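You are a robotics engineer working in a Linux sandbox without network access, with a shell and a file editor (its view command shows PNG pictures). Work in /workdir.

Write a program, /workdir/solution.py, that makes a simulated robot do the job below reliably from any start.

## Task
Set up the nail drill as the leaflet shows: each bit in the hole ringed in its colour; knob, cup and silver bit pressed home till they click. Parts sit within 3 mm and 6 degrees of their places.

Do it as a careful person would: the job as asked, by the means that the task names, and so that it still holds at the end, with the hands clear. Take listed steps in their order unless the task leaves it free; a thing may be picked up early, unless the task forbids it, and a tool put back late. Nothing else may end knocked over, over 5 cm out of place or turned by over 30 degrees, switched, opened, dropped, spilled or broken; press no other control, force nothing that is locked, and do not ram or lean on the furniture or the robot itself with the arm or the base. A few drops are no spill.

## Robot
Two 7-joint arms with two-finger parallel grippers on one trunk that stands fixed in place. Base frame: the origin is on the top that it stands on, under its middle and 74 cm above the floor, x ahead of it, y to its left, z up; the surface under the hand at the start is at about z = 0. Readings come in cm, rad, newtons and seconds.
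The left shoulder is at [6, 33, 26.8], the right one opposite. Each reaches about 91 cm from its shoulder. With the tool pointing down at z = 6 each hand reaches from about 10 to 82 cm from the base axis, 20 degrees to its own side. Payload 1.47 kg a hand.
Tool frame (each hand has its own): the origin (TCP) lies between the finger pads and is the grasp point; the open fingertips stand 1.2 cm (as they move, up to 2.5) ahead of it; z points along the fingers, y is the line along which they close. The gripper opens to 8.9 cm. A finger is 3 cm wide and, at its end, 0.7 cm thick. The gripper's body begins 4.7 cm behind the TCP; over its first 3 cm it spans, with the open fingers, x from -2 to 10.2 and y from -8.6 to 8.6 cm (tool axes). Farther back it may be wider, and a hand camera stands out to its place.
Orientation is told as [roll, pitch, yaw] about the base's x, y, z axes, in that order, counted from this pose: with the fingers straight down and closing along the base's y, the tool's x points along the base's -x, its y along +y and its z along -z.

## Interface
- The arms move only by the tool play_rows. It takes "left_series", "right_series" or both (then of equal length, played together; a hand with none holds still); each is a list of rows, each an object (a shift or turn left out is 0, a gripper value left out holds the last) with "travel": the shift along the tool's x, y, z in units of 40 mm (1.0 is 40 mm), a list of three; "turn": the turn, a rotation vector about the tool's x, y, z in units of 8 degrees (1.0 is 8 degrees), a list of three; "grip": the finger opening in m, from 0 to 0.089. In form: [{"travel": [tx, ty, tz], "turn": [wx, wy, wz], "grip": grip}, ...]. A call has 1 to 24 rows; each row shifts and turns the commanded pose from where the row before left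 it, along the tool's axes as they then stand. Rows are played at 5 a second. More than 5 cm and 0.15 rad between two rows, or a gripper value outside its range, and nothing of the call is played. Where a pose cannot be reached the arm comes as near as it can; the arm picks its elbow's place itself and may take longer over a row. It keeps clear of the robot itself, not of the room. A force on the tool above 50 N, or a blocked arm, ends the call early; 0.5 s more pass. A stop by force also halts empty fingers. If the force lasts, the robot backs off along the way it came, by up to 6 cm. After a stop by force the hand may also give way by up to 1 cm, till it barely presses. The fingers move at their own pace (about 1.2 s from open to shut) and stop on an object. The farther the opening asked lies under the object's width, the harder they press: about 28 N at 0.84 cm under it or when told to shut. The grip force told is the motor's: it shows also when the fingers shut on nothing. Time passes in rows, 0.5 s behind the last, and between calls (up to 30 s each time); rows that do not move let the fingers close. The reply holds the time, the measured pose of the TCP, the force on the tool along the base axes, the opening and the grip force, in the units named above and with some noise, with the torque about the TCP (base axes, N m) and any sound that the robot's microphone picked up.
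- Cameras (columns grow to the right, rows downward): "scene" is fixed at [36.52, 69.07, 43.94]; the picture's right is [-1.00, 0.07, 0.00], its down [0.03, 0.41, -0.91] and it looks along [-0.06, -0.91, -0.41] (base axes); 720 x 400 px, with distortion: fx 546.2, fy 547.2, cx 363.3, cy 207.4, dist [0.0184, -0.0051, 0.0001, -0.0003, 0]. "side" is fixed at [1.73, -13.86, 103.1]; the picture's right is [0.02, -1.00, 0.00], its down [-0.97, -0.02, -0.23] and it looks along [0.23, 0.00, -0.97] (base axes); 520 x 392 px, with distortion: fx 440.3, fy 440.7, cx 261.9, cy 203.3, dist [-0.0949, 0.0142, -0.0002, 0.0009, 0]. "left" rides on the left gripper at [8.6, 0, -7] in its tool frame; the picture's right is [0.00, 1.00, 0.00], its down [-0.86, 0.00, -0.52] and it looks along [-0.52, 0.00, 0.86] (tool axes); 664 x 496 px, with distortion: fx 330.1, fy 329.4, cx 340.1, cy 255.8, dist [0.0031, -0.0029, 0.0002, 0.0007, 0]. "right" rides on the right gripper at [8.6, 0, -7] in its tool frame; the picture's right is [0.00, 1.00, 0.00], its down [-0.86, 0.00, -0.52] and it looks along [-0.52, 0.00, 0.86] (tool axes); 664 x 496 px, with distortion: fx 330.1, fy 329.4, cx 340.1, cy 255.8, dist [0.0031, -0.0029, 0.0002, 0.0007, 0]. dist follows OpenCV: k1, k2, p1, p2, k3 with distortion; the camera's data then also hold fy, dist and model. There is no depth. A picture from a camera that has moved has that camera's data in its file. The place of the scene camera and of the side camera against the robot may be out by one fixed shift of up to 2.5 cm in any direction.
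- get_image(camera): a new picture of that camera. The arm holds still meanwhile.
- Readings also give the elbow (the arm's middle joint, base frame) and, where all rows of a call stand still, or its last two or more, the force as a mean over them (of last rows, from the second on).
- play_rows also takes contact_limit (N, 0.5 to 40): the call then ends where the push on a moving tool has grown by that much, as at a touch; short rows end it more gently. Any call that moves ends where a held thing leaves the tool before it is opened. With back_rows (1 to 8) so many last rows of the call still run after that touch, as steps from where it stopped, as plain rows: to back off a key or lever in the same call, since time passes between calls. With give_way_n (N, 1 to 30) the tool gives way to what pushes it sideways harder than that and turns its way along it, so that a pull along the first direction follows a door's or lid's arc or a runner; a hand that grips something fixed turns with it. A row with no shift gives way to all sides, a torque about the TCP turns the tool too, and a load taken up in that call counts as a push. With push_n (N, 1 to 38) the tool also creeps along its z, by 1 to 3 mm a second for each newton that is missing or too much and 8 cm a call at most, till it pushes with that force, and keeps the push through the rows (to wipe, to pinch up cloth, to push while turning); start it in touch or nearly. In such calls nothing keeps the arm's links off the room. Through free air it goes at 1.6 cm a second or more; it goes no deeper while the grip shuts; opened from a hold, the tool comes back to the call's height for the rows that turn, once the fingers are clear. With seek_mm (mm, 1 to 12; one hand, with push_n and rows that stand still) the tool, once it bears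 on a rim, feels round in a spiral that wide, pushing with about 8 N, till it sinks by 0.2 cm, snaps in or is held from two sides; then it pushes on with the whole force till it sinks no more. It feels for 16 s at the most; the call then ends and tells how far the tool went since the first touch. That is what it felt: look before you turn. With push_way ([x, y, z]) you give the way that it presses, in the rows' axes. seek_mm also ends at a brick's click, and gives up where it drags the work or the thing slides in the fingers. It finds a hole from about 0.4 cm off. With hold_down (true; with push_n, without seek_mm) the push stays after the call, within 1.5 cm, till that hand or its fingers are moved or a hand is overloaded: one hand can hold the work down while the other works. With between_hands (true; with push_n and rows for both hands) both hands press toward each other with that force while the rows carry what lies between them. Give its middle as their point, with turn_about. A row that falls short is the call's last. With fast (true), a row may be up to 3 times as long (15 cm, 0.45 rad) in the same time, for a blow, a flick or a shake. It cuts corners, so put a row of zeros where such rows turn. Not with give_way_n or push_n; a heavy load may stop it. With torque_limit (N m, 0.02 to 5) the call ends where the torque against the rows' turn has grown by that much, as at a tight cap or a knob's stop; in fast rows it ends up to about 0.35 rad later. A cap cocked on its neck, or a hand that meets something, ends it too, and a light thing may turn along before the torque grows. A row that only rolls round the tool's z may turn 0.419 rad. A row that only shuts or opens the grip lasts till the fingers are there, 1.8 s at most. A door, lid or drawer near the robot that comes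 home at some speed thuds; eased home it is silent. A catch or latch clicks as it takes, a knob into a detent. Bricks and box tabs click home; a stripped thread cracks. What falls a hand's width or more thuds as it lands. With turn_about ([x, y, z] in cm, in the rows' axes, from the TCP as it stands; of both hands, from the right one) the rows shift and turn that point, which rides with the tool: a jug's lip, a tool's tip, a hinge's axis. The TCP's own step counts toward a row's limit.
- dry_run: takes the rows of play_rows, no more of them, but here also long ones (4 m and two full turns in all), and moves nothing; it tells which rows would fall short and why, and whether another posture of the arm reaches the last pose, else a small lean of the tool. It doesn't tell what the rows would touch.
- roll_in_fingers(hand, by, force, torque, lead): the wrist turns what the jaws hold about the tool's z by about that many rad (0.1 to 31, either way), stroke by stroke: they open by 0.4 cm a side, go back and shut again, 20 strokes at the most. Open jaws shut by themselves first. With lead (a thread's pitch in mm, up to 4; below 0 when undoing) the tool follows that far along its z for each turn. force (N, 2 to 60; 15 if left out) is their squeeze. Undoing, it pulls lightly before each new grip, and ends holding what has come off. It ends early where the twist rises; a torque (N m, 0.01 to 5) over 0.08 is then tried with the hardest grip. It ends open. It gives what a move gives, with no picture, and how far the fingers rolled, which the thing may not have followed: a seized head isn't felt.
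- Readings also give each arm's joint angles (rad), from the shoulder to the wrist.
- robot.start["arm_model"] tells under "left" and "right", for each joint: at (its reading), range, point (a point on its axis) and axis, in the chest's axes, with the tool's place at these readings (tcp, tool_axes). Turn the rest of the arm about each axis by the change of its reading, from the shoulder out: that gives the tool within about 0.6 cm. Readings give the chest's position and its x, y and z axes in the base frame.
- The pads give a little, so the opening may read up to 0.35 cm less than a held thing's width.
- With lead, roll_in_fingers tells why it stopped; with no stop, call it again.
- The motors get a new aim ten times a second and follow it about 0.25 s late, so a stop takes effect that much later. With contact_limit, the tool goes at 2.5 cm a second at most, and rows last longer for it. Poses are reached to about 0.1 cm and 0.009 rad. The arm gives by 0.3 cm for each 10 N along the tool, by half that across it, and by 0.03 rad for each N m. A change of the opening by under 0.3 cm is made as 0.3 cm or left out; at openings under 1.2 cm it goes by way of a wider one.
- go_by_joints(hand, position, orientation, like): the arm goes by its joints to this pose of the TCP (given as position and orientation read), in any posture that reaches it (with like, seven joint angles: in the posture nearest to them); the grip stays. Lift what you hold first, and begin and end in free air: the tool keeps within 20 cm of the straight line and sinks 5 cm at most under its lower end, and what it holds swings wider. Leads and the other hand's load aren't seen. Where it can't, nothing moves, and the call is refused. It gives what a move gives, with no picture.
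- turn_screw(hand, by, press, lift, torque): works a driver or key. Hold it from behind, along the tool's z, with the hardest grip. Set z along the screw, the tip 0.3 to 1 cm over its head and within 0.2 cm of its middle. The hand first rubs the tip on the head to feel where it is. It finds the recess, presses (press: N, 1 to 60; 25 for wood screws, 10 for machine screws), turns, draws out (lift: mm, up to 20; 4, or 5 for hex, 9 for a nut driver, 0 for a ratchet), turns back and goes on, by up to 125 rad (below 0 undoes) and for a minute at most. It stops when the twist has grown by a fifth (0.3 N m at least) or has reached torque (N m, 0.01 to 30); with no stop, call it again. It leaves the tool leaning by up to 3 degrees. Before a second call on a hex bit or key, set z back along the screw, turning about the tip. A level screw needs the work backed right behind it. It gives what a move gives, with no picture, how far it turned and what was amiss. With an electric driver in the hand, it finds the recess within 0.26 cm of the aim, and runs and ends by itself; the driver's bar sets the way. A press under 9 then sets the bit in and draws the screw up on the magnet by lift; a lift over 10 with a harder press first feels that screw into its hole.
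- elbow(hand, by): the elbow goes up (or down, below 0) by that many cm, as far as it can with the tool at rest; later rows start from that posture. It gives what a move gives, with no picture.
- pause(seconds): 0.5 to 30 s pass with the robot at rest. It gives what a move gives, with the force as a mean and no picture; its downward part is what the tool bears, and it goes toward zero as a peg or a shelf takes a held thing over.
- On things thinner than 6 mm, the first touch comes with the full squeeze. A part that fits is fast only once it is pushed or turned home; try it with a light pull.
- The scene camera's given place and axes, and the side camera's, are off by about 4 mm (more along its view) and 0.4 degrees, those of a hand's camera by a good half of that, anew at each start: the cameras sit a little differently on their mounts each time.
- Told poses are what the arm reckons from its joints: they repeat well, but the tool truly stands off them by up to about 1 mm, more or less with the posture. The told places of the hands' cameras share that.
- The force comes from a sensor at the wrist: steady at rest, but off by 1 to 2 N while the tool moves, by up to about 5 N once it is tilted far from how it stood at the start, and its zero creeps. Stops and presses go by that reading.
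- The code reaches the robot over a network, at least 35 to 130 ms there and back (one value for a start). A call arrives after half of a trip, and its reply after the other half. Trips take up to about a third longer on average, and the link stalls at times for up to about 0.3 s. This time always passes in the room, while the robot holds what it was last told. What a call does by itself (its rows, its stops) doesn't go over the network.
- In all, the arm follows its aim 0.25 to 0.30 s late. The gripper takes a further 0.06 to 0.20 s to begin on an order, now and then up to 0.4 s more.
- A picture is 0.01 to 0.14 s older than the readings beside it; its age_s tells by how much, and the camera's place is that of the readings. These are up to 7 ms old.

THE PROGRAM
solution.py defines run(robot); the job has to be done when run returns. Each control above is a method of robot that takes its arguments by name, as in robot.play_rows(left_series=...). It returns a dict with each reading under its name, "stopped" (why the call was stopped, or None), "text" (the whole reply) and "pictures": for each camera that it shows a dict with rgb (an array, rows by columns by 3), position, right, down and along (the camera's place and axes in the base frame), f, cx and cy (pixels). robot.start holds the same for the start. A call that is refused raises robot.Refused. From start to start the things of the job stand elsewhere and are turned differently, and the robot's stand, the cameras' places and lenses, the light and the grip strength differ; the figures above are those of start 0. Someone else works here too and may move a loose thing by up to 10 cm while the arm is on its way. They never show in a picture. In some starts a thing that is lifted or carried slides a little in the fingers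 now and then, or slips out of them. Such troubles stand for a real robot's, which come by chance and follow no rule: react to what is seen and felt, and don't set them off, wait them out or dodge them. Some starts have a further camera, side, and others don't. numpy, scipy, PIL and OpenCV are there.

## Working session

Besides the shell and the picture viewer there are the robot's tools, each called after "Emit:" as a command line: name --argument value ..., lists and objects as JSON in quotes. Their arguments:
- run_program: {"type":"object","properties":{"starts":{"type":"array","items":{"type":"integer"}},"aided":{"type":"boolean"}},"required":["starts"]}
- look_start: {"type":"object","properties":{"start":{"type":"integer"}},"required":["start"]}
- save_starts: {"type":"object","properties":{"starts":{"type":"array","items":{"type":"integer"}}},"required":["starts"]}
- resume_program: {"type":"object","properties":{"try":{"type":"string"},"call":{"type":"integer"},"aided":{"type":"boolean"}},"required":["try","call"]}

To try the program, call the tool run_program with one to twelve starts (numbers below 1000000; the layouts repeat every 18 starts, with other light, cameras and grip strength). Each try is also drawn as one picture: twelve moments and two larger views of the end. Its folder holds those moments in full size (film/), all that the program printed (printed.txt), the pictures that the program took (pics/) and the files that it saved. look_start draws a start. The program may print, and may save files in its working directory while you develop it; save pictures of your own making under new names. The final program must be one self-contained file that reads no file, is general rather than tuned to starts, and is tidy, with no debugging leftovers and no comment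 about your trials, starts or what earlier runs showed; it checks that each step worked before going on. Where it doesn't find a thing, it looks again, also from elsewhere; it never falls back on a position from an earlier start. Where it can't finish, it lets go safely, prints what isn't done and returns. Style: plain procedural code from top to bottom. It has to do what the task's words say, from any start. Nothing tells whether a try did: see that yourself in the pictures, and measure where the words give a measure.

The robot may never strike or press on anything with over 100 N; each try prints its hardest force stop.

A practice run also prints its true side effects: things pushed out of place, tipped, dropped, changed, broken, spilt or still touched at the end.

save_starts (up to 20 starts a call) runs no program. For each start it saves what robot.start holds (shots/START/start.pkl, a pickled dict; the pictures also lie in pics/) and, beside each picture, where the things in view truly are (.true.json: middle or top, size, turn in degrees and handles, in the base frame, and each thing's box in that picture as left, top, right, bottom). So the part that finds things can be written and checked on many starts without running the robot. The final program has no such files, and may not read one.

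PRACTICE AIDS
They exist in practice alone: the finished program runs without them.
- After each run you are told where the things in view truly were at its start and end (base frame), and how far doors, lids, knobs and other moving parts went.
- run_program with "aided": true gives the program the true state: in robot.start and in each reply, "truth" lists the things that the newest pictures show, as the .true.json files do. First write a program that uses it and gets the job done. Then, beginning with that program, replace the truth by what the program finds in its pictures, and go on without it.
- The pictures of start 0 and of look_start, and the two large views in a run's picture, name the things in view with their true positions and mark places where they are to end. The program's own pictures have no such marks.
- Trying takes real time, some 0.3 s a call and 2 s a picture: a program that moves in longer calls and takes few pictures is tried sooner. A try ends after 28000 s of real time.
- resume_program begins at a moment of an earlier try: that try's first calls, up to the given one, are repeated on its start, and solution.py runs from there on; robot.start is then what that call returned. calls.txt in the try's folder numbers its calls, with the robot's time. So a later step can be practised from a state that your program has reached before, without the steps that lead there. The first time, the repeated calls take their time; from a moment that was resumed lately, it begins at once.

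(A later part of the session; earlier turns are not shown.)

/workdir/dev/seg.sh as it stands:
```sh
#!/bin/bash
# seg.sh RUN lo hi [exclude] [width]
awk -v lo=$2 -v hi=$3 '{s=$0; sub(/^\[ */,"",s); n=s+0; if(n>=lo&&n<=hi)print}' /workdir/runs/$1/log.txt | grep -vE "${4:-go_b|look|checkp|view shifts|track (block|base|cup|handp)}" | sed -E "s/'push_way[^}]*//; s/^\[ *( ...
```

```bash
cd /workdir; dev/seg.sh 024_start56 95 235 "checkp|track|view sh|look " 175 | grep -vE "review" | head -150
```

```text
95 go_b r 0  [22.05, -50.0, 37.98] F [-0.1, 0.0, -0.6] w 8.88 g 0.1  dq0.01 q[-0.8 -0.8 -0.   2.3 -0.   1.7 -0.8]  
96 play l 1  [33.03, 29.67, 13.27] F [0.1, 0.4, -0.3] w 2.67 g 0.1   
97 go_b l 0  [33.01, 29.63, 29.25] F [0.0, 0.0, -0.4] w 2.67 g 0.1  dq0.01 q[-1.   0.4  1.   1.8  0.2  2.2 -2.6]  
98 go_b l 0  [21.98, 49.96, 37.95] F [0.0, -0.2, -0.1] w 2.67 g 0.1  dq0.02 q[-0.8 -0.8  0.   2.3  0.   1.7  2.3]  
99 go_b l 0  [28.02, 80.9, 31.32] F [0.2, 0.0, 0.2] w 2.67 g 0.1  dq0.02 q[-0.7 -0.3 -0.4  2.4 -1.2  0.4  1.2]  
100 go_b l 0  [32.82, 67.22, 13.73] F [0.1, 0.1, 0.1] w 2.67 g 0.0  dq0.14 q[-0.8  0.1 -0.5  2.4 -2.  -0.4  0.5]  
101 go_b l 0  [25.47, 53.55, 8.69] F [0.1, -0.3, 0.3] w 2.67 g 0.1  dq0.01 q[-0.7  0.2 -0.7  2.5 -2.3 -0.8  0.2]  
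102 go_b l 0  [14.42, 42.48, 12.93] F [0.6, -0.3, -0.3] w 2.67 g 0.1  dq0.01 q[-0.5  0.4 -0.9  2.5 -2.7 -1.2 -0.2]  
103 go_b l 0  [14.46, 42.52, 5.91] F [0.2, 0.0, 0.0] w 2.67 g 0.0  dq0.01 q[-0.7  0.6 -0.8  2.5 -2.6 -1.1 -0.4]  
104 recheck blue bit 0.55 [14.5  41.62  0.14] z[ 0.1  -0.99  0.13] yaw5.5 -> [14.72 41.61  0.14] z[ 0.03 -0.99  0.13] yaw1.8
105 play l 1  [14.63, 41.77, 5.24] F [0.5, 0.0, 0.0] w 2.67 g 0.1   
106 play l 16 {cl: 5} [14.69, 40.34, 4.23] F [0.1, 0.0, -0.3] w 2.67 g 0.0   ["left hand out of reach, approached as far as the arm can: row 5 (row 5: the arm would meet the r
107 play l 2  [14.58, 41.3, 6.04] F [0.2, 0.1, -0.3] w 2.67 g 0.1   
107 pick landing [-0.19  1.96  3.25]
108 play l 1  [14.65, 42.5, 5.97] F [0.4, 0.2, 0.2] w 2.67 g 0.1   
108 TROUBLE the fingers met something over the blue bit: out of reach
108 plan blue bit left 8.9 2.7 [-2.33  0.    2.59] z[0.79 0.   0.61] yaw180.0
109 go_b l 0  [14.66, 42.54, 5.96] F [0.1, -0.3, -0.1] w 2.67 g 0.1  dq0.07 q[-1.4  0.5  0.1  2.4 -2.9 -1.   0.1]  
110 recheck blue bit 0.58 [14.72 41.61  0.14] z[ 0.03 -0.99  0.13] yaw1.8 -> [14.72 41.62  0.14] z[ 0.02 -0.99  0.13] yaw1.4
111 play l 1  [14.7, 41.71, 5.2] F [0.0, -0.2, 0.2] w 2.67 g 0.1   
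112 play l 15 {cl: 5} [14.81, 40.14, 4.0] F [0.1, 0.1, 0.1] w 2.67 g 0.0   ["left hand out of reach, approached as far as the arm can: row 5 (row 5: the arm would meet the rob
113 play l 2  [14.79, 40.94, 5.59] F [0.3, 0.2, 0.0] w 2.67 g 0.1   
113 pick landing [0.02 1.59 2.8 ]
114 play l 2  [14.7, 42.57, 5.97] F [0.2, -0.3, -0.1] w 2.67 g 0.0   
114 TROUBLE the fingers met something over the blue bit: out of reach
114 plan blue bit left 11.0 2.7 [-2.36  0.    3.12] z[0.92 0.   0.38] yaw0.0
115 go_b l 0  [14.68, 42.3, 13.44] F [0.1, -0.4, -0.1] w 2.67 g 0.0  dq0.10 q[ 0.3  0.4 -1.7  2.6 -2.7 -1.2  2.9]  
115 REFUSED go_by_joints it found no way there; nothing moved [-0.13  0.25 -1.15  2.74 -2.67 -0.89  2.99]
116 go_b l 0  [14.42, 40.56, 10.16] F [0.2, -0.2, 0.0] w 2.67 g 0.1  dq0.13 q[ 0.1  0.4 -1.5  2.7 -2.6 -1.1  2.8]  
116 REFUSED go_by_joints it found no way there; nothing moved [-0.13  0.25 -1.15  2.74 -2.67 -0.89  2.99]
116 REFUSED go_by_joints it found no way there; nothing moved [ 0.01  0.35 -1.34  2.72 -2.63 -0.99  2.9 ]
116 REFUSED go_by_joints it found no way there; nothing moved [ 0.08  0.4  -1.44  2.71 -2.61 -1.04  2.85]
117 go_b l 0  [14.39, 44.17, 16.15] F [0.0, 0.0, -0.1] w 2.67 g 0.1  dq0.07 q[ 0.2  0.5 -1.7  2.6 -2.7 -1.3  2.8]  
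117 REFUSED go_by_joints it found no way there; nothing moved [-0.13  0.25 -1.15  2.74 -2.67 -0.89  2.99]
118 go_b l 0  [14.09, 41.57, 11.21] F [0.2, 0.0, 0.2] w 2.67 g 0.0  dq0.18 q[ 0.1  0.6 -1.5  2.7 -2.6 -1.2  2.7]  
118 REFUSED go_by_joints it found no way there; nothing moved [-0.13  0.25 -1.15  2.74 -2.67 -0.89  2.99]
118 REFUSED go_by_joints it found no way there; nothing moved [-0.01  0.4  -1.35  2.7  -2.62 -1.03  2.86]
118 REFUSED go_by_joints it found no way there; nothing moved [ 0.05  0.48 -1.45  2.69 -2.59 -1.11  2.79]
118 REFUSED go_by_joints it found no way there; nothing moved [-0.06  0.55 -1.36  2.64 -2.61 -1.16  2.42]
119 go_b l 0  [13.5, 41.32, 10.83] F [0.2, -0.4, -0.1] w 2.67 g 0.1  dq0.02 q[ 0.   0.6 -1.5  2.7 -2.6 -1.2  2.6]  
119 REFUSED go_by_joints it found no way there; nothing moved [-0.06  0.55 -1.36  2.64 -2.61 -1.16  2.42]
120 go_b l 0  [13.22, 41.18, 10.59] F [0.3, -0.1, 0.1] w 2.67 g 0.0  dq0.02 q[-0.   0.6 -1.4  2.6 -2.6 -1.2  2.5]  
120 REFUSED go_by_joints it found no way there; nothing moved [-0.06  0.55 -1.36  2.64 -2.61 -1.16  2.42]
121 go_b l 0  [13.08, 41.12, 10.46] F [0.1, 0.0, 0.1] w 2.67 g 0.1  dq0.03 q[-0.   0.6 -1.4  2.6 -2.6 -1.2  2.4]  
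121 REFUSED go_by_joints it found no way there; nothing moved [-0.06  0.55 -1.36  2.64 -2.61 -1.16  2.42]
122 go_b l 0  [17.02, 45.69, 6.7] F [-0.1, -0.1, -0.1] w 2.67 g 0.1  dq0.03 q[-0.1  0.5 -1.3  2.6 -2.4 -1.   2.4]  
123 go_b l 0  [20.84, 43.62, 7.38] F [0.1, -0.1, -0.3] w 2.67 g 0.1  dq0.02 q[-0.2  0.3 -1.2  2.7 -2.3 -0.9  2.9]  
123 REFUSED go_by_joints it found no way there; nothing moved [-0.13  0.25 -1.15  2.74 -2.67 -0.89  2.99]
124 go_b l 0  [18.05, 40.58, 7.28] F [0.0, 0.1, -0.1] w 2.67 g 0.1  dq0.05 q[-0.1  0.3 -1.2  2.7 -2.5 -0.9  2.9]  
124 REFUSED go_by_joints it found no way there; nothing moved [-0.13  0.25 -1.15  2.74 -2.67 -0.89  2.99]
125 go_b l 0  [16.21, 39.37, 7.35] F [0.5, 0.1, -0.6] w 2.67 g 0.1  dq0.05 q[-0.1  0.3 -1.2  2.7 -2.6 -0.9  2.9]  
125 REFUSED go_by_joints it found no way there; nothing moved [-0.13  0.25 -1.15  2.74 -2.67 -0.89  2.99]
126 go_b l 0  [15.48, 39.05, 7.36] F [0.2, -0.1, 0.1] w 2.67 g 0.0  dq0.08 q[-0.   0.3 -1.3  2.8 -2.6 -0.9  2.9]  
126 REFUSED go_by_joints it found no way there; nothing moved [-0.13  0.25 -1.15  2.74 -2.67 -0.89  2.99]
126 TROUBLE the left arm has no free way
127 go_b l 0  [26.41, 54.16, 6.3] F [0.1, 0.2, -0.3] w 2.67 g 0.2  dq0.01 q[-0.3  0.2 -1.   2.7 -2.1 -0.6  2.8]  
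128 go_b l 0  [31.7, 50.76, 18.02] F [0.1, 0.1, -0.1] w 2.67 g 0.0  dq0.15 q[-0.1 -0.5 -1.   2.6 -2.7 -0.5  2.4]  
129 go_b l 0  [51.02, 61.6, 23.85] F [0.0, -0.2, 0.0] w 2.67 g 0.1  dq0.02 q[ 0.  -0.1 -0.5  2.4 -1.7  0.5  2.2]  
130 go_b l 0  [40.85, 43.31, 12.38] F [0.0, 0.2, -0.4] w 2.67 g 0.2  dq0.02 q[ 0.1  0.3  0.   2.1 -0.6  1.5  1.9]  
132 go_b l 0  [47.28, 66.02, 13.05] F [0.3, -0.1, 0.2] w 2.67 g 0.0  dq0.06 q[-0.5  0.1 -0.1  2.3 -1.4  0.4  0.7]  
133 go_b l 0  [24.47, 54.64, 16.05] F [-0.2, 0.0, 0.2] w 2.67 g 0.0  dq0.24 q[-1.2 -0.  -0.3  2.5 -2.4 -0.9 -0.8]  
134 rack blue bit []
134 hunt ['blue bit'] [18.  34.   0.5]
135 go_b l 0  [30.08, 71.56, 23.86] F [-0.1, 0.0, 0.0] w 2.67 g 0.1  dq0.01 q[-0.8 -0.4 -0.1  2.6 -1.   0.4  0.7]  
136 go_b l 0  [22.74, 40.39, 20.36] F [0.0, 0.3, 0.0] w 2.67 g 0.1  dq0.01 q[-0.5 -0.6  0.   2.7  0.1  1.5  2. ]  
137 found blue bit 0.36 [15.73 35.51  0.13] z[-0.31  0.94  0.13] yaw-161.7
137 plan blue bit left 14.0 2.7 [-1.89  0.    4.65] z[ 0.45  0.   -0.9 ] yaw180.0
138 go_b l 0  [12.55, 45.22, 11.04] F [0.2, 0.2, -0.1] w 2.67 g 0.0  dq0.06 q[ 0.2  0.5 -1.7  2.6  0.5  1.7  3. ]  
138 REFUSED go_by_joints it found no way there; nothing moved [ 0.35  0.4  -1.72  2.84  0.63  1.49  2.99]
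139 go_b l 0  [13.64, 42.59, 9.0] F [-0.1, 0.4, 0.1] w 2.67 g 0.1  dq0.00 q[ 0.3  0.4 -1.7  2.7  0.6  1.6  3. ]  
139 REFUSED go_by_joints it found no way there; nothing moved [ 0.35  0.4  -1.72  2.84  0.63  1.49  2.99]
140 go_b l 0  [14.02, 41.18, 8.02] F [0.2, 0.3, 0.0] w 2.67 g 0.1  dq0.06 q[ 0.3  0.5 -1.7  2.8  0.6  1.6  2.9]  
140 REFUSED go_by_joints it found no way there; nothing moved [ 0.35  0.4  -1.72  2.84  0.63  1.49  2.99]
140 REFUSED go_by_joints it found no way there; nothing moved [ 0.31  0.44 -1.7   2.81  0.63  1.53  2.97]
140 TROUBLE the left arm has no free way
140 plan blue bit left 13.9 2.7 [-2.18 -0.33  4.06] z[ 0.68  0.25 -0.69] yaw-17.4
141 go_b l 0  [12.2, 46.67, 11.95] F [0.2, 0.3, 0.1] w 2.67 g 0.1  dq0.03 q[ 0.1  0.5 -1.7  2.6  0.5  1.7  2.9]  
142 go_b l 0  [15.23, 43.66, 12.63] F [0.0, -0.1, 0.1] w 2.67 g 0.1  dq0.04 q[-1.3 -0.4  0.1  2.8  0.2  1.4  0.2]  
142 REFUSED go_by_joints it found no way there; nothing moved [-1.28 -0.39  0.18  2.97  0.31  1.25  0.22]
143 go_b l 0  [15.35, 41.76, 10.17] F [0.1, 0.1, 0.4] w 2.67 g 0.1  dq0.03 q[-1.2 -0.4  0.1  2.9  0.3  1.4  0.2]  
143 REFUSED go_by_joints it found no way there; nothing moved [-1.28 -0.39  0.18  2.97  0.31  1.25  0.22]
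144 go_b l 0  [15.23, 40.41, 8.73] F [-0.1, 0.3, 0.4] w 2.67 g 0.0  dq0.04 q[-1.2 -0.4  0.1  2.9  0.3  1.3  0.2]  
144 REFUSED go_by_joints it found no way there; nothing moved [-1.28 -0.39  0.18  2.97  0.31  1.25  0.22]
145 go_b l 0  [15.1, 39.92, 8.16] F [0.0, 0.5, 0.0] w 2.67 g 0.0  dq0.03 q[-1.2 -0.4  0.1  2.9  0.3  1.3  0.2]  
145 REFUSED go_by_joints it found no way there; nothing moved [-1.28 -0.39  0.18  2.97  0.31  1.25  0.22]
145 TROUBLE the left arm has no free way
146 go_b l 0  [37.14, 48.0, 17.34] F [-0.2, 0.1, 0.2] w 2.67 g 0.1  dq0.01 q[-0.3 -0.2  0.   2.5 -0.4  1.1 -0.1]  
148 go_b l 0  [38.91, 65.94, 16.27] F [-0.3, -0.1, 0.3] w 2.67 g 0.1  dq0.02 q[-0.7 -0.1 -0.1  2.5 -1.   0.4 -0.3]  
149 go_b l 0  [22.23, 54.51, 14.23] F [0.1, 0.2, 0.0] w 2.67 g 0.1  dq0.09 q[-1.5  0.1 -0.3  2.7 -2.2 -1.  -0.7]  
150 rack blue bit [0.06]
150 hunt ['blue bit'] [16.  26.   0.5]
151 go_b l 0  [46.3, 50.64, 22.28] F [0.1, -0.1, 0.3] w 2.67 g 0.1  dq0.01 q[-0.3 -0.4 -0.1  2.6 -1.   0.4 -0.4]  
152 go_b l 0  [22.11, 20.02, 22.93] F [-0.5, 0.0, 0.3] w 2.67 g 0.0  dq0.01 q[ 0.7 -0.8  0.   2.6 -0.   1.5 -0.1]  
153 hunt ['blue bit'] [ 6.  46.   0.5]
154 go_b l 0  [10.46, 54.58, 22.47] F [0.1, -0.1, 0.0] w 2.67 g 0.2  dq0.05 q[-1.3 -0.6 -0.1  2.5 -0.   1.5 -1. ]  
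155 hunt ['blue bit'] [40.  28.   0.5]
156 go_b l 0  [48.54, 23.54, 22.47] F [0.0, 0.3, -0.2] w 2.67 g 0.0  dq0.03 q[ 0.2  0.2  0.   1.8  0.   1.5 -1. ]  
157 found blue bit 0.34 [11.92 39.59  0.14] z[ 0.92 -0.38  0.13] yaw67.7
157 plan blue bit left 13.2 1.9 [-2.28  0.3   3.5 ] z[ 0.85 -0.34 -0.4 ] yaw46.4
158 play l 1  [48.6, 23.45, 22.45] F [0.1, 0.0, 0.1] w 1.88 g 0.0   
159 go_b l 0  [64.52, 31.32, 31.8] F [0.0, 0.2, 0.1] w 1.88 g 0.0  dq0.03 q[ 0.4 -0.1 -0.4  2.2  1.2  0.4 -1.8]  
160 go_b l 0  [44.74, 53.41, 19.38] F [-0.1, 0.0, 0.1] w 1.88 g 0.2  dq0.02 q[ 0.7 -0.2 -0.9  2.4  2.1 -0.4 -2.4]  
161 go_b l 0  [14.96, 38.66, 14.4] F [0.0, 0.1, 0.1] w 1.88 g 0.0  dq0.26 q[ 1.  -0.6 -1.2  2.7  2.7 -1.2 -2.6]  
162 go_b l 0  [22.88, 43.66, 5.89] F [-0.1, -0.1, 0.1] w 1.88 g 0.0  dq0.09 q[ 1.3 -0.5 -1.6  2.6  2.4 -0.8 -2.5]  
162 REFUSED go_by_joints it found no way there; nothing moved [ 1.37 -0.47 -1.71  2.69  2.68 -0.92 -2.71]
163 go_b l 0  [18.96, 41.44, 6.21] F [-0.2, 0.1, -0.1] w 1.88 g 0.1  dq0.09 q[ 1.3 -0.6 -1.6  2.7  2.5 -0.9 -2.5]  
163 REFUSED go_by_joints it found no way there; nothing moved [ 1.37 -0.47 -1.71  2.69  2.68 -0.92 -2.71]
164 go_b l 0  [16.95, 40.27, 6.69] F [0.1, 0.4, 0.3] w 1.88 g 0.0  dq0.09 q[ 1.3 -0.6 -1.6  2.7  2.5 -1.  -2.5]  
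164 REFUSED go_by_joints it found no way there; nothing moved [ 1.37 -0.47 -1.71  2.69  2.68 -0.92 -2.71]
165 go_b l 0  [15.75, 39.52, 7.04] F [0.3, 0.3, 0.0] w 1.88 g 0.1  dq0.09 q[ 1.3 -0.6 -1.6  2.7  2.5 -1.  -2.5]  
165 REFUSED go_by_joints it found no way there; nothing moved [ 1.37 -0.47 -1.71  2.69  2.68 -0.92 -2.71]
165 TROUBLE the left arm has no free way
165 plan blue bit left 13.6 1.9 [-2.06  0.8   4.1 ] z[ 0.57 -0.53 -0.63] yaw-156.1
166 go_b l 0  [15.77, 39.47, 22.99] F [0.2, -0.1, 0.0] w 1.88 g 0.0  dq0.03 q[ 0.8 -0.7 -0.9  2.5  2.8 -1.5 -2.7]  
167 go_b l 0  [38.68, 60.82, 32.19] F [0.2, 0.0, 0.0] w 1.88 g 0.1  dq0.01 q[ 0.3 -0.7 -0.6  2.4  2.  -0.5 -1.2]  
168 go_b l 0  [44.91, 55.89, 53.96] F [0.2, 0.0, 0.3] w 1.88 g 0.1  dq0.01 q[-0.2 -0.8 -0.4  2.4  1.2  0.4  0.3]  
169 go_b l 0  [21.9, 50.0, 38.03] F [0.3, -0.1, -0.1] w 1.88 g 0.1  dq0.02 q[-0.8 -0.8  0.   2.3  0.   1.7  2.3]  
170 go_b l 0  [20.71, 40.86, 11.66] F [0.3, 0.0, -0.3] w 1.88 g 0.1  dq0.04 q[ 1.2  0.7 -1.6  2.5  0.4  1.6  2.5]  
170 REFUSED go_by_joints it found no way there; nothing moved [ 1.27  0.65 -1.6   2.73  0.44  1.44  2.47]
171 go_b l 0  [18.65, 39.94, 9.51] F [0.2, 0.1, -0.1] w 1.88 g 0.1  dq0.02 q[ 1.2  0.6 -1.6  2.6  0.4  1.5  2.5]  
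171 REFUSED go_by_joints it found no way there; nothing moved [ 1.27  0.65 -1.6   2.73  0.44  1.44  2.47]
172 go_b l 0  [17.45, 39.53, 8.55] F [0.1, 0.3, 0.1] w 1.88 g 0.0  dq0.04 q[ 1.2  0.7 -1.6  2.7  0.4  1.5  2.4]  
172 REFUSED go_by_joints it found no way there; nothing moved [ 1.27  0.65 -1.6   2.73  0.44  1.44  2.47]
173 go_b l 0  [16.62, 39.18, 7.85] F [0.3, 0.4, -0.2] w 1.88 g 0.0  dq0.04 q[ 1.3  0.7 -1.6  2.7  0.5  1.5  2.4]  
173 REFUSED go_by_joints it found no way there; nothing moved [ 1.27  0.65 -1.6   2.73  0.44  1.44  2.47]
173 TROUBLE the left arm has no free way
173 plan blue bit left 16.3 1.9 [-2.18  0.62  3.89] z[ 0.68 -0.47 -0.56] yaw30.6
174 go_b l 0  [18.34, 49.65, 8.84] F [0.2, 0.0, -0.1] w 1.88 g 0.2  dq0.05 q[ 0.  -0.  -0.9  2.5 -0.1  1.3  0.4]  
174 REFUSED go_by_joints it found no way there; nothing moved [-0.34 -0.21 -0.12  2.85 -0.04  1.27 -0.05]
175 go_b l 0  [18.06, 42.57, 7.84] F [0.2, 0.0, -0.5] w 1.88 g 0.1  dq0.03 q[-0.2 -0.1 -0.5  2.7 -0.1  1.3  0.2]  
175 REFUSED go_by_joints it found no way there; nothing moved [-0.34 -0.21 -0.12  2.85 -0.04  1.27 -0.05]
176 go_b l 0  [16.91, 39.89, 7.5] F [0.1, 0.2, 0.0] w 1.88 g 0.1  dq0.01 q[-0.2 -0.2 -0.3  2.8 -0.   1.3  0.1]  
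176 REFUSED go_by_joints it found no way there; nothing moved [-0.34 -0.21 -0.12  2.85 -0.04  1.27 -0.05]
177 go_b l 0  [16.11, 38.79, 7.35] F [0.2, 0.2, 0.0] w 1.88 g 0.1  dq0.01 q[-0.3 -0.2 -0.2  2.8 -0.   1.3  0. ]  
177 REFUSED go_by_joints it found no way there; nothing moved [-0.34 -0.21 -0.12  2.85 -0.04  1.27 -0.05]
177 TROUBLE the left arm has no free way
177 plan blue bit left 17.4 1.9 [-2.06  0.8   4.1 ] z[ 0.57 -0.53 -0.63] yaw-156.1
178 go_b l 0  [21.92, 50.01, 37.98] F [0.0, 0.0, -0.1] w 1.88 g 0.0  dq0.02 q[-0.8 -0.8  0.   2.3  0.   1.7  2.3]  
179 go_b l 0  [15.76, 38.9, 7.19] F [0.3, 0.2, -0.1] w 1.88 g 0.1  dq0.01 q[ 1.5  0.2 -1.9  2.8  0.1  1.3  2.9]  
180 recheck blue bit 0.79 [11.92 39.59  0.14] z[ 0.92 -0.38  0.13] yaw67.7 -> [11.92 39.73  0.14] z[ 0.91 -0.39  0.13] yaw66.7
181 play l 1  [15.71, 38.99, 6.08] F [-0.2, 0.0, -0.2] w 1.88 g 0.0   
182 play l 15 {cl: 5} [15.68, 38.95, 3.28] F [0.1, 0.2, 1.6] w 1.88 g 0.0  STOP row 10
182 pick landing [-0.04 -0.01  0.56]
183 play l 3  [15.83, 38.91, 7.18] F [0.4, 0.3, -0.1] w 1.88 g 0.1   
183 TROUBLE the fingers met something over the blue bit: row 10
183 plan blue bit left 19.2 1.9 [-2.26  0.45  3.69] z[ 0.77 -0.41 -0.49] yaw38.0
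184 go_b l 0  [21.98, 50.0, 37.98] F [0.3, 0.0, 0.1] w 1.88 g 0.0  dq0.02 q[-0.8 -0.8  0.   2.3  0.   1.7  2.3]  
184 REFUSED go_by_joints it found no way there; nothing moved [ 0.38 -0.71 -1.01  2.94 -0.53  1.36  0.26]
185 go_b l 0  [20.35, 48.84, 22.17] F [0.4, 0.3, 0.0] w 1.88 g 0.0  dq0.02 q[-0.2 -0.8 -0.5  2.6 -0.3  1.5  1.3]  
185 REFUSED go_by_joints it found no way there; nothing moved [ 0.38 -0.71 -1.01  2.94 -0.53  1.36  0.26]
```

```bash
cd /workdir && ls dev runs && wc -l dev/p*.py && cat dev/p3_plan.py
```

```text
dev:
ba.py
base.py
build.sh
cache_24.pkl
cache_25.pkl
cache_26.pkl
cache_27.pkl
cache_28.pkl
cache_29.pkl
cache_31.pkl
e1.py
e2.py
e3.py
e4.py
e5.py
e6.py
ed.py
env.py
fake.py
ks.py
layouts0.pkl
lg.sh
log.py
mont.py
p1_kin.py
p2_models.py
p3_plan.py
p4_cam.py
p5_fit.py
p6_find.py
p7_survey.py
p8_work.py
p9_job.py
prof.py
rect.py
refusals.pkl
res.sh
rv.py
seg.sh
t1.py
t10.py
t11.py
t12.py
t13.py
t14.py
t15.py
t16.py
t17.py
t18.py
t19.py
t2.py
t20.py
t21.py
t22.py
t23.py
t24.py
t25.py
t26.py
t27.py
t28.py
t29.py
t3.py
t30.py
t31.py
t32.py
t33.py
t34.py
t35.py
t36.py
t37.py
t38.py
t39.py
t4.py
t40.py
t41.py
t42.py
t43.py
t44.py
t45.py
t46.py
t47.py
t48.py
t49.py
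t5.py
t50.py
t51.py
t52.py
t53.py
t6.py
t7.py
t8.py
t9.py
t_ik.py
vw.py
x1.py
x2.py
x3.py

runs:
019_start1
019_start2
019_start3
019_start4
019_start5
019_start6
020_start10
020_start11
020_start12
020_start13
020_start14
020_start15
020_start16
020_start17
020_start5
020_start7
020_start8
020_start9
021_start0
021_start18
021_start36
022_start0
023_start32
023_start33
023_start34
023_start37
023_start41
023_start48
024_start56
024_start57
024_start58
024_start59
024_start62
024_start70
   192 dev/p1_kin.py
   176 dev/p2_models.py
   314 dev/p3_plan.py
   106 dev/p4_cam.py
   117 dev/p5_fit.py
   337 dev/p6_find.py
   217 dev/p7_survey.py
   169 dev/p8_work.py
   519 dev/p9_job.py
    63 dev/prof.py
  2210 total


# ---------------------------------------------------------------- what is in the way

def slab(pose, size, rounding=0.0):
    """A box with rounded upright edges that stands on the pose's origin."""
    half = np.array(size, float) / 2
    return np.r_[inv(pose @ frame(half * Z))[:3].ravel(), half, rounding]


def post(foot, head, radius):
    axis = np.subtract(head, foot)
    return slab(axis_frame(foot, axis), (2 * radius, 2 * radius, np.linalg.norm(axis)), radius)


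TRUNK = [post((-0.7, 0, 0), (-0.7, 0, 5.2), 5.4), post((-0.7, 0, 5), (-0.7, 0, 7), 4.2),
         slab(frame((-2.2, 0, 6.8)), (19.6, 5.6, 3.8), 0.5), post((-0.5, 0, 9), (-17, 0, 70), 2.2),
         post((-6.2, 0, 30), (-17, 0, 70), 5),
         slab(frame((-15, 0, 64)), (20, 26, 22), 3)]
COLUMNS = [post((6, y, 0), (6, y, 17), 4.8) for y in (-33, 33)]
TRUNK += COLUMNS + [part for y in (-33, 33) for part in (post((6, y, 0), (6, y, 1.4), 6.5), slab(frame((-1, y, 0)), (6, 6, 8)))]


def gaps(points, slabs):
    """The distance from each point to the nearest slab."""
    slabs = np.array(slabs, np.float32)
    flat = points.reshape(-1, 3).astype(np.float32)
    x, y, z = (np.abs(flat @ slabs[:, 4 * i:4 * i + 3].T + slabs[:, 4 * i + 3]) - slabs[:, 12 + i] for i in range(3))
    x, y = x + slabs[:, 15], y + slabs[:, 15]
    side = np.sqrt(np.maximum(x, 0) ** 2 + np.maximum(y, 0) ** 2) + np.minimum(np.maximum(x, y), 0) - slabs[:, 15]
    gap = np.sqrt(np.maximum(side, 0) ** 2 + np.maximum(z, 0) ** 2) + np.minimum(np.maximum(side, z), 0)
    return gap.min(1).reshape(points.shape[:-1])


def obstacles(skip=()):
    """The trunk, the wall and the things that are known, as slabs."""
    slabs = TRUNK + W["walls"]
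    for name, pose in list(W["at"].items()) + [(name, W["tool"][hand] @ grip) for hand, (name, grip) in W["held"].items()]:
        if name not in skip:
            slabs += slabs_of(name, pose)
    return slabs


def hand_slabs(tool, width):
    """A hand with its fingers and its camera, as slabs."""
    slabs = [slab(tool @ frame((0, 0, -21)), (7, 12, 16.4), 3), slab(tool @ frame((-4.4, 0, -14)), (3.8, 6, 7), 1),
             slab(tool @ frame((9, 0, -10.8)), (5, 4, 5.8), 1), slab(tool @ frame((5, 0, -11.7)), (5, 2.2, 3.2), 1)]
    for finger in finger_poses(width):
        joints = apply(tool @ finger, [(0, -4.2, 0.9), (0, -6, 2.8), (0, -7.6, 5 - 0.08 * width - 0.013 * width ** 2)])
        slabs += slabs_of("finger", tool @ finger) + [post(joints[0], joints[1], 1.4), post(joints[1], joints[2], 1.5)]
    return slabs


def occluders(skip=()):
    """What can hide a thing from a camera."""
    return TRUNK + [one for name, pose in W["at"].items() if name not in skip for one in slabs_of(name, pose)]


def other_hand(hand):
    return HANDS[1 - HANDS.index(hand)]


FINGER_SWEEP = 2.6


def robot_balls(hand, q):
    """Centres and radii of the balls that cover an arm with its open hand."""
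    links = link_poses(hand, q)
    balls = np.vstack([BODY_BALLS, [(0, y, z, FINGER_SWEEP) for y in (-5.5, 5.5) for z in (-4.5, -0.5)]])
    centres = np.concatenate([arm_balls(hand, links), apply(links[:, 6] @ W["arm"][hand]["tool"], balls[:, :3])], 1)
    return centres, np.r_[ARM_BALLS[:, 4], balls[:, 3]]


def ball_gaps(centres, radii, others, other_radii):
    apart = np.sum(centres ** 2, -1)[..., None] + np.sum(others ** 2, -1)[..., None, :]
    apart -= 2 * centres @ np.swapaxes(others, -1, -2)
    return (np.sqrt(np.maximum(apart, 0)) - radii[:, None] - other_radii).min((-1, -2))


def arm_room(hand, q, slabs, other=None):
    """The least gap of the arm's links to things, to the other arm and to its own hand."""
    centres, radii = robot_balls(hand, q)
    link = np.r_[ARM_BALLS[:, 0], np.full(len(radii) - len(ARM_BALLS), 7)]
    moving, near, far = (link > 2) & (link < 7), link < 4, (link > 5) & (radii != FINGER_SWEEP)
    room = (np.minimum(gaps(centres[:, moving], slabs), centres[:, moving, 2]) - radii[moving]).min(1)
    room = np.minimum(room, 1.5 * ball_gaps(centres[:, far], radii[far], centres[:, near], radii[near]) - 2.3)
    others, other_radii = robot_balls(other_hand(hand), W["q"][other_hand(hand)] if other is None else other)
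    return np.minimum(room, ball_gaps(centres, radii, others.reshape(-1, 3), np.tile(other_radii, len(others))) - 2)


def hand_gaps(tools, width, slabs):
    """The least gaps of the gripper's body and of the fingers at many tool poses."""
    balls = hand_balls(width)
    slabs = np.array(slabs)
    near = [gaps(tools[:, :3, 3], [one]).min() < 24 for one in slabs]
    centres = apply(tools, balls[:, :3])
    gap = np.minimum(gaps(centres, slabs[near]) if any(near) else 9, centres[..., 2] + 0.15) - balls[:, 3]
    return gap[:, :len(BODY_BALLS)].min(1), gap[:, len(BODY_BALLS):].min(1)


def free_room(hand, q, slabs):
    """The least gap of the arm, the hand and its load."""
    tools = tool_poses(hand, q)
    room = np.minimum(arm_room(hand, q, slabs) - 1, np.minimum(*hand_gaps(tools, W["width"][hand], slabs)))
    if W["held"].get(hand):
        name, grip = W["held"][hand]
        points = apply(tools @ grip, model(name)["skin"])
        room = np.minimum(room, np.minimum(gaps(points, slabs), points[..., 2]).min(1) - 0.5)
    return room


# ---------------------------------------------------------------- planning

def hand_costs(paths, width, slabs):
    """How cramped the hand is along each path of tool poses; infinite where it does not fit."""
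    ends = paths[:, -2:]
    nearly = shifted(ends[:, 1], 1.5 * unit(ends[:, 0, :3, 3] - ends[:, 1, :3, 3] + 1e-9))
    halfway = shifted(ends[:, 1], (ends[:, 0, :3, 3] - ends[:, 1, :3, 3]) / 2)
    tools = np.concatenate([paths, nearly[:, None], halfway[:, None]], 1)
    body, fingers = (gap.reshape(len(paths), -1) for gap in hand_gaps(tools.reshape(-1, 4, 4), width, slabs))
    start = np.minimum(body[:, 0], fingers[:, 0])
    body, fingers, balls = body.min(1), fingers.min(1), hand_balls(width)
    column = (gaps(apply(ends.reshape(-1, 4, 4), balls[:, :3]), COLUMNS) - balls[:, 3]).reshape(len(paths), -1).min(1)
    cost = 3 * np.sum(np.clip([1 - body / 2.5, 1 - fingers / 0.5, (4.2 - column) / 1.3], 0, 9) ** 2, 0)
    fits = (body > 0.4) & (fingers > 0.05) & (start > 1.2) & (column > 2.4)
    return np.where(fits, cost + np.clip(3 - start, 0, 3) / 2, np.inf)


def postures(hand, paths, slabs, other=None):
    """For each path of tool poses, the cost of the best posture that follows it, and that posture at its start."""
    low, high = W["arm"][hand]["range"]
    guesses = first_guesses(hand, paths[:, -1])
    guesses = np.concatenate([guesses, np.tile(W["q"][hand], (len(paths), 1, 1))], 1)
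    count = guesses.shape[1]
    q, index = guesses.reshape(-1, 7), np.arange(len(paths) * count)
    cost, refused = np.zeros(len(q)), np.reshape(W["refused"][hand], (-1, 7))
    for step in range(paths.shape[1]):
        before = q
        q, arrived = solve(hand, paths[index // count, -1 - step], q, 7 if step else 16)
        arrived &= (np.abs(q - before).max(1) < 0.9) | (step == 0)
        q, index, cost = q[arrived], index[arrived], cost[arrived]
        if not len(q):
            break
        room = arm_room(hand, q, slabs, other)
        strain = np.sum(np.clip(1 - np.minimum(q - low, high - q) / 0.4, 0, 1) ** 2, 1) * 3
        strain += np.clip(1 - room / 5, 0, 1) ** 2 * 4 + 0.25 * np.abs(q[:, 2]) + 0.15 * np.abs(q[:, 4])
        strain += np.clip(0.95 - q[:, 3], 0, 1) * 3 + np.clip(0.35 - np.abs(q[:, 5]), 0, 1) * 4
        strain += 8 * (np.linalg.norm((q[:, None] - refused)[..., :6], axis=2) < 0.4).any(1)
        fits = (room > 1.0) & (q[:, 3] > 0.5)
        q, index, cost = q[fits], index[fits], np.maximum(cost, strain)[fits]
        if not len(q):
            break
    costs, found = np.full(len(paths) * count, np.inf), np.zeros((len(paths) * count, 7))
    costs[index], found[index] = cost + 0.06 * np.linalg.norm(q - W["q"][hand], axis=1), q
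    best = costs.reshape(-1, count).argmin(1) + count * np.arange(len(paths))
    return costs[best], found[best]


def sweep(a, b):
    return np.linspace(a, b, 2 + int(np.abs(b - a).sum() / 0.07))


def route_aims(hand, ends, slabs):
    """Postures for a search to head for: the ends, lifts from them, earlier ones, and ever wider random ones."""
    dice, count = W["dice"], 300
    lifts = np.array([[7 * Z, -7 * tool[:3, 2], 16 * Z] for tool in tool_poses(hand, ends)]).transpose(1, 0, 2).reshape(-1, 3)
    yield from ends
    yield from solve(hand, shifted(tool_poses(hand, np.tile(ends, (3, 1))), lifts), np.tile(ends, (3, 1)), 8)[0]
    yield from [W["park"].get(hand, ends[0])] * 2
    yield from np.repeat(W["been"][hand][:-7:-1], 2, 0)
    for reach in (0.5, 0.7, 0.9, 1.2):
        aims = ends[0] + np.clip(dice.uniform(-0.4, 1.4, (count, 1)), 0, 1) * (ends[1] - ends[0])
        aims += dice.normal(-0.2 * np.eye(7)[1], reach, (count, 7)) * (dice.random((count, 7)) < 0.6)
        aims = np.clip(aims, *(W["arm"][hand]["range"] + [[0.15], [-0.15]]))
        yield from np.repeat(aims[(free_room(hand, aims, slabs) > 3) & (aims[:, 3] > 0.6)][:50], 2, 0)


def route(hand, goal, margin=2.5):
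    """Postures that lead to the goal through free air, or None; a tree of free moves grows from either end."""
    ends, slabs = np.array([W["q"][hand], goal]), obstacles(W["held"].get(hand, ())[:1])
    end_room = free_room(hand, ends, slabs) - 0.3
    if end_room[1] < -0.8:
        return None
    refused = np.reshape(W["refused"][hand], (-1, 7))
    berth = np.minimum(0.6, 0.9 * np.linalg.norm(ends[:, None] - refused, axis=2).min(0))

    def advance(a, b):
        steps = sweep(a, b)
        for first in range(0, len(steps), 30):
            q = steps[first:first + 30]
            need = np.minimum(margin, (end_room + 4 * np.linalg.norm(q[:, None] - ends, axis=2)).min(1))
            shunned = (np.linalg.norm(q[:, None] - refused, axis=2) < berth).any(1)
            tight = np.flatnonzero((free_room(hand, q, slabs) < need) | shunned)
            if len(tight):
                return steps[int(0.7 * max(0, first + tight[0] - 1))], False
        return b, True

    def grow(tree, aim):
        way = min(tree, key=lambda way: np.linalg.norm((way[-1] - aim) * (1, 1, 0.8, 1, 0.5, 0.6, 0.3)))
        q, arrived = advance(way[-1], aim)
        if arrived or np.abs(q - way[-1]).max() > 0.04:
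            tree.append(way + [q])
        return arrived

    trees = [[ends[0]]], [[goal]]
    for count, aim in enumerate(route_aims(hand, ends, slabs)):
        one, other = trees[count % 2], trees[1 - count % 2]
        grow(one, aim)
        if grow(other, one[-1][-1]):
            way, short = trees[0][-1] + trees[1][-1][-2::-1], [0]
            while short[-1] < len(way) - 1:
                skips = (i for i in range(len(way) - 1, short[-1] + 1, -1) if advance(way[short[-1]], way[i])[1])
                short.append(next(skips, short[-1] + 1))
            return [way[i] for i in short[1:]]
    return route(hand, goal, 1.5) if margin > 1.5 else None


# ---------------------------------------------------------------- moving

class Trouble(Exception):
    """A step did not work; its text says why."""


def note(reply):
    """Takes over the readings of a reply."""
    for hand in HANDS:
        turn = Rotation.from_euler("xyz", reply[hand + "_orientation"]).as_matrix() @ TOOL_DOWN
        W["tool"][hand] = frame(reply[hand + "_position"], turn)
        W["q"][hand] = np.array(reply[hand + "_joint angles"])
        W["width"][hand] = float(np.clip(reply[hand + "_width"], 0, OPEN))
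    heard = reply.get("text", "").partition("heard:")[2].partition("\n")[0]
    W["clicks"] += "snap" in heard or "click" in heard
    return reply


def rows_between(a, b, step):
    count = int(np.ceil(max(np.linalg.norm(b[:3, 3] - a[:3, 3]) / step,
                            np.linalg.norm(turn_between(a, b)) / min(0.13, step / 12), 1)))
    rows = []
    for i in range(count):
        change = inv(between(a, b, i / count)) @ between(a, b, (i + 1) / count)
        rows.append({"travel": (change[:3, 3] / 4).tolist(),
                     "turn": (turn_between(np.eye(4), change) / np.radians(8)).tolist()})
    return rows


def play(hand, rows, **options):
    """Plays rows until they end or something stops them."""
    for first in range(0, len(rows), 24):
        reply = note(W["robot"].play_rows(**{hand + "_series": rows[first:first + 24]}, **options))
        if reply["stopped"]:
            break
    return reply


def move(hand, *legs, **options):
    """Straight moves; each leg is a tool pose and the length of its rows. To fall short counts as a stop."""
    rows, pose = [], W["tool"][hand]
    for goal, step in legs:
        rows += rows_between(pose, goal, step)
        pose = goal
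    reply = play(hand, rows, **options)
    tool = W["tool"][hand]
    missed = np.linalg.norm(tool[:3, 3] - pose[:3, 3]) > 0.25 or np.linalg.norm(turn_between(tool, pose)) > 0.03
    if missed and "out of reach" in reply["text"] and not reply["stopped"]:
        W["refused"][hand].append(W["q"][hand])
        reply = {**play(hand, rows_between(pose, tool, 1.5)), "stopped": "out of reach"}
    return reply


def set_width(hand, width):
    return play(hand, [{"grip": float(np.clip(width, 0, OPEN)) / 100}])


def swing(hand, goal, halvings=3):
    """One move by joints, halved where the tool would stray from its straight line or the arm refuses it."""
    q = sweep(W["q"][hand], goal)
    tools = tool_poses(hand, q)
    places = tools[:, :3, 3]
    stray = np.linalg.norm(places - np.linspace(places[0], places[-1], len(q)), axis=1).max()
    if not halvings or stray < 15 and places[:, 2].min() > min(places[0, 2], places[-1, 2]) - 3:
        angles = Rotation.from_matrix(tools[-1, :3, :3] @ TOOL_DOWN).as_euler("xyz")
        try:
            reply = note(W["robot"].go_by_joints(hand=hand, position=places[-1].tolist(), orientation=angles.tolist(),
                                                 like=goal.tolist()))
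            if reply["stopped"]:
                raise Trouble(f"the {hand} arm was stopped on its way: {reply['stopped']}")
            if np.abs(W["q"][hand] - goal).max() < 0.7:
                return True
            halvings = 0
        except W["robot"].Refused:
            pass
        if not halvings:
            W["refused"][hand].append(goal)
            return False
    middle = q[np.argmax(np.minimum(np.abs(q[:, 5]), 0.4) - 3 * np.linspace(-0.5, 0.5, len(q)) ** 2)]
    return swing(hand, middle, halvings - 1) and swing(hand, goal, halvings - 1)


def travel(hand, goal):
    """Brings an arm through free air to a posture."""
    there = np.abs(tool_poses(hand, goal)[0] - W["tool"][hand])
    if np.abs(goal - W["q"][hand]).max() < 0.15 and there[:3, 3].max() < 0.25 and there[:3, :3].max() < 0.02:
        return
    for _ in range(4):
        way = route(hand, goal)
        if way is None:
            break
        W["been"][hand] += [W["q"][hand]] + way[:-1]
        if all(swing(hand, q) for q in way):
            return
        if np.abs(W["q"][hand] - goal).max() < 0.3:
            break
    raise Trouble(f"the {hand} arm has no free way")
```

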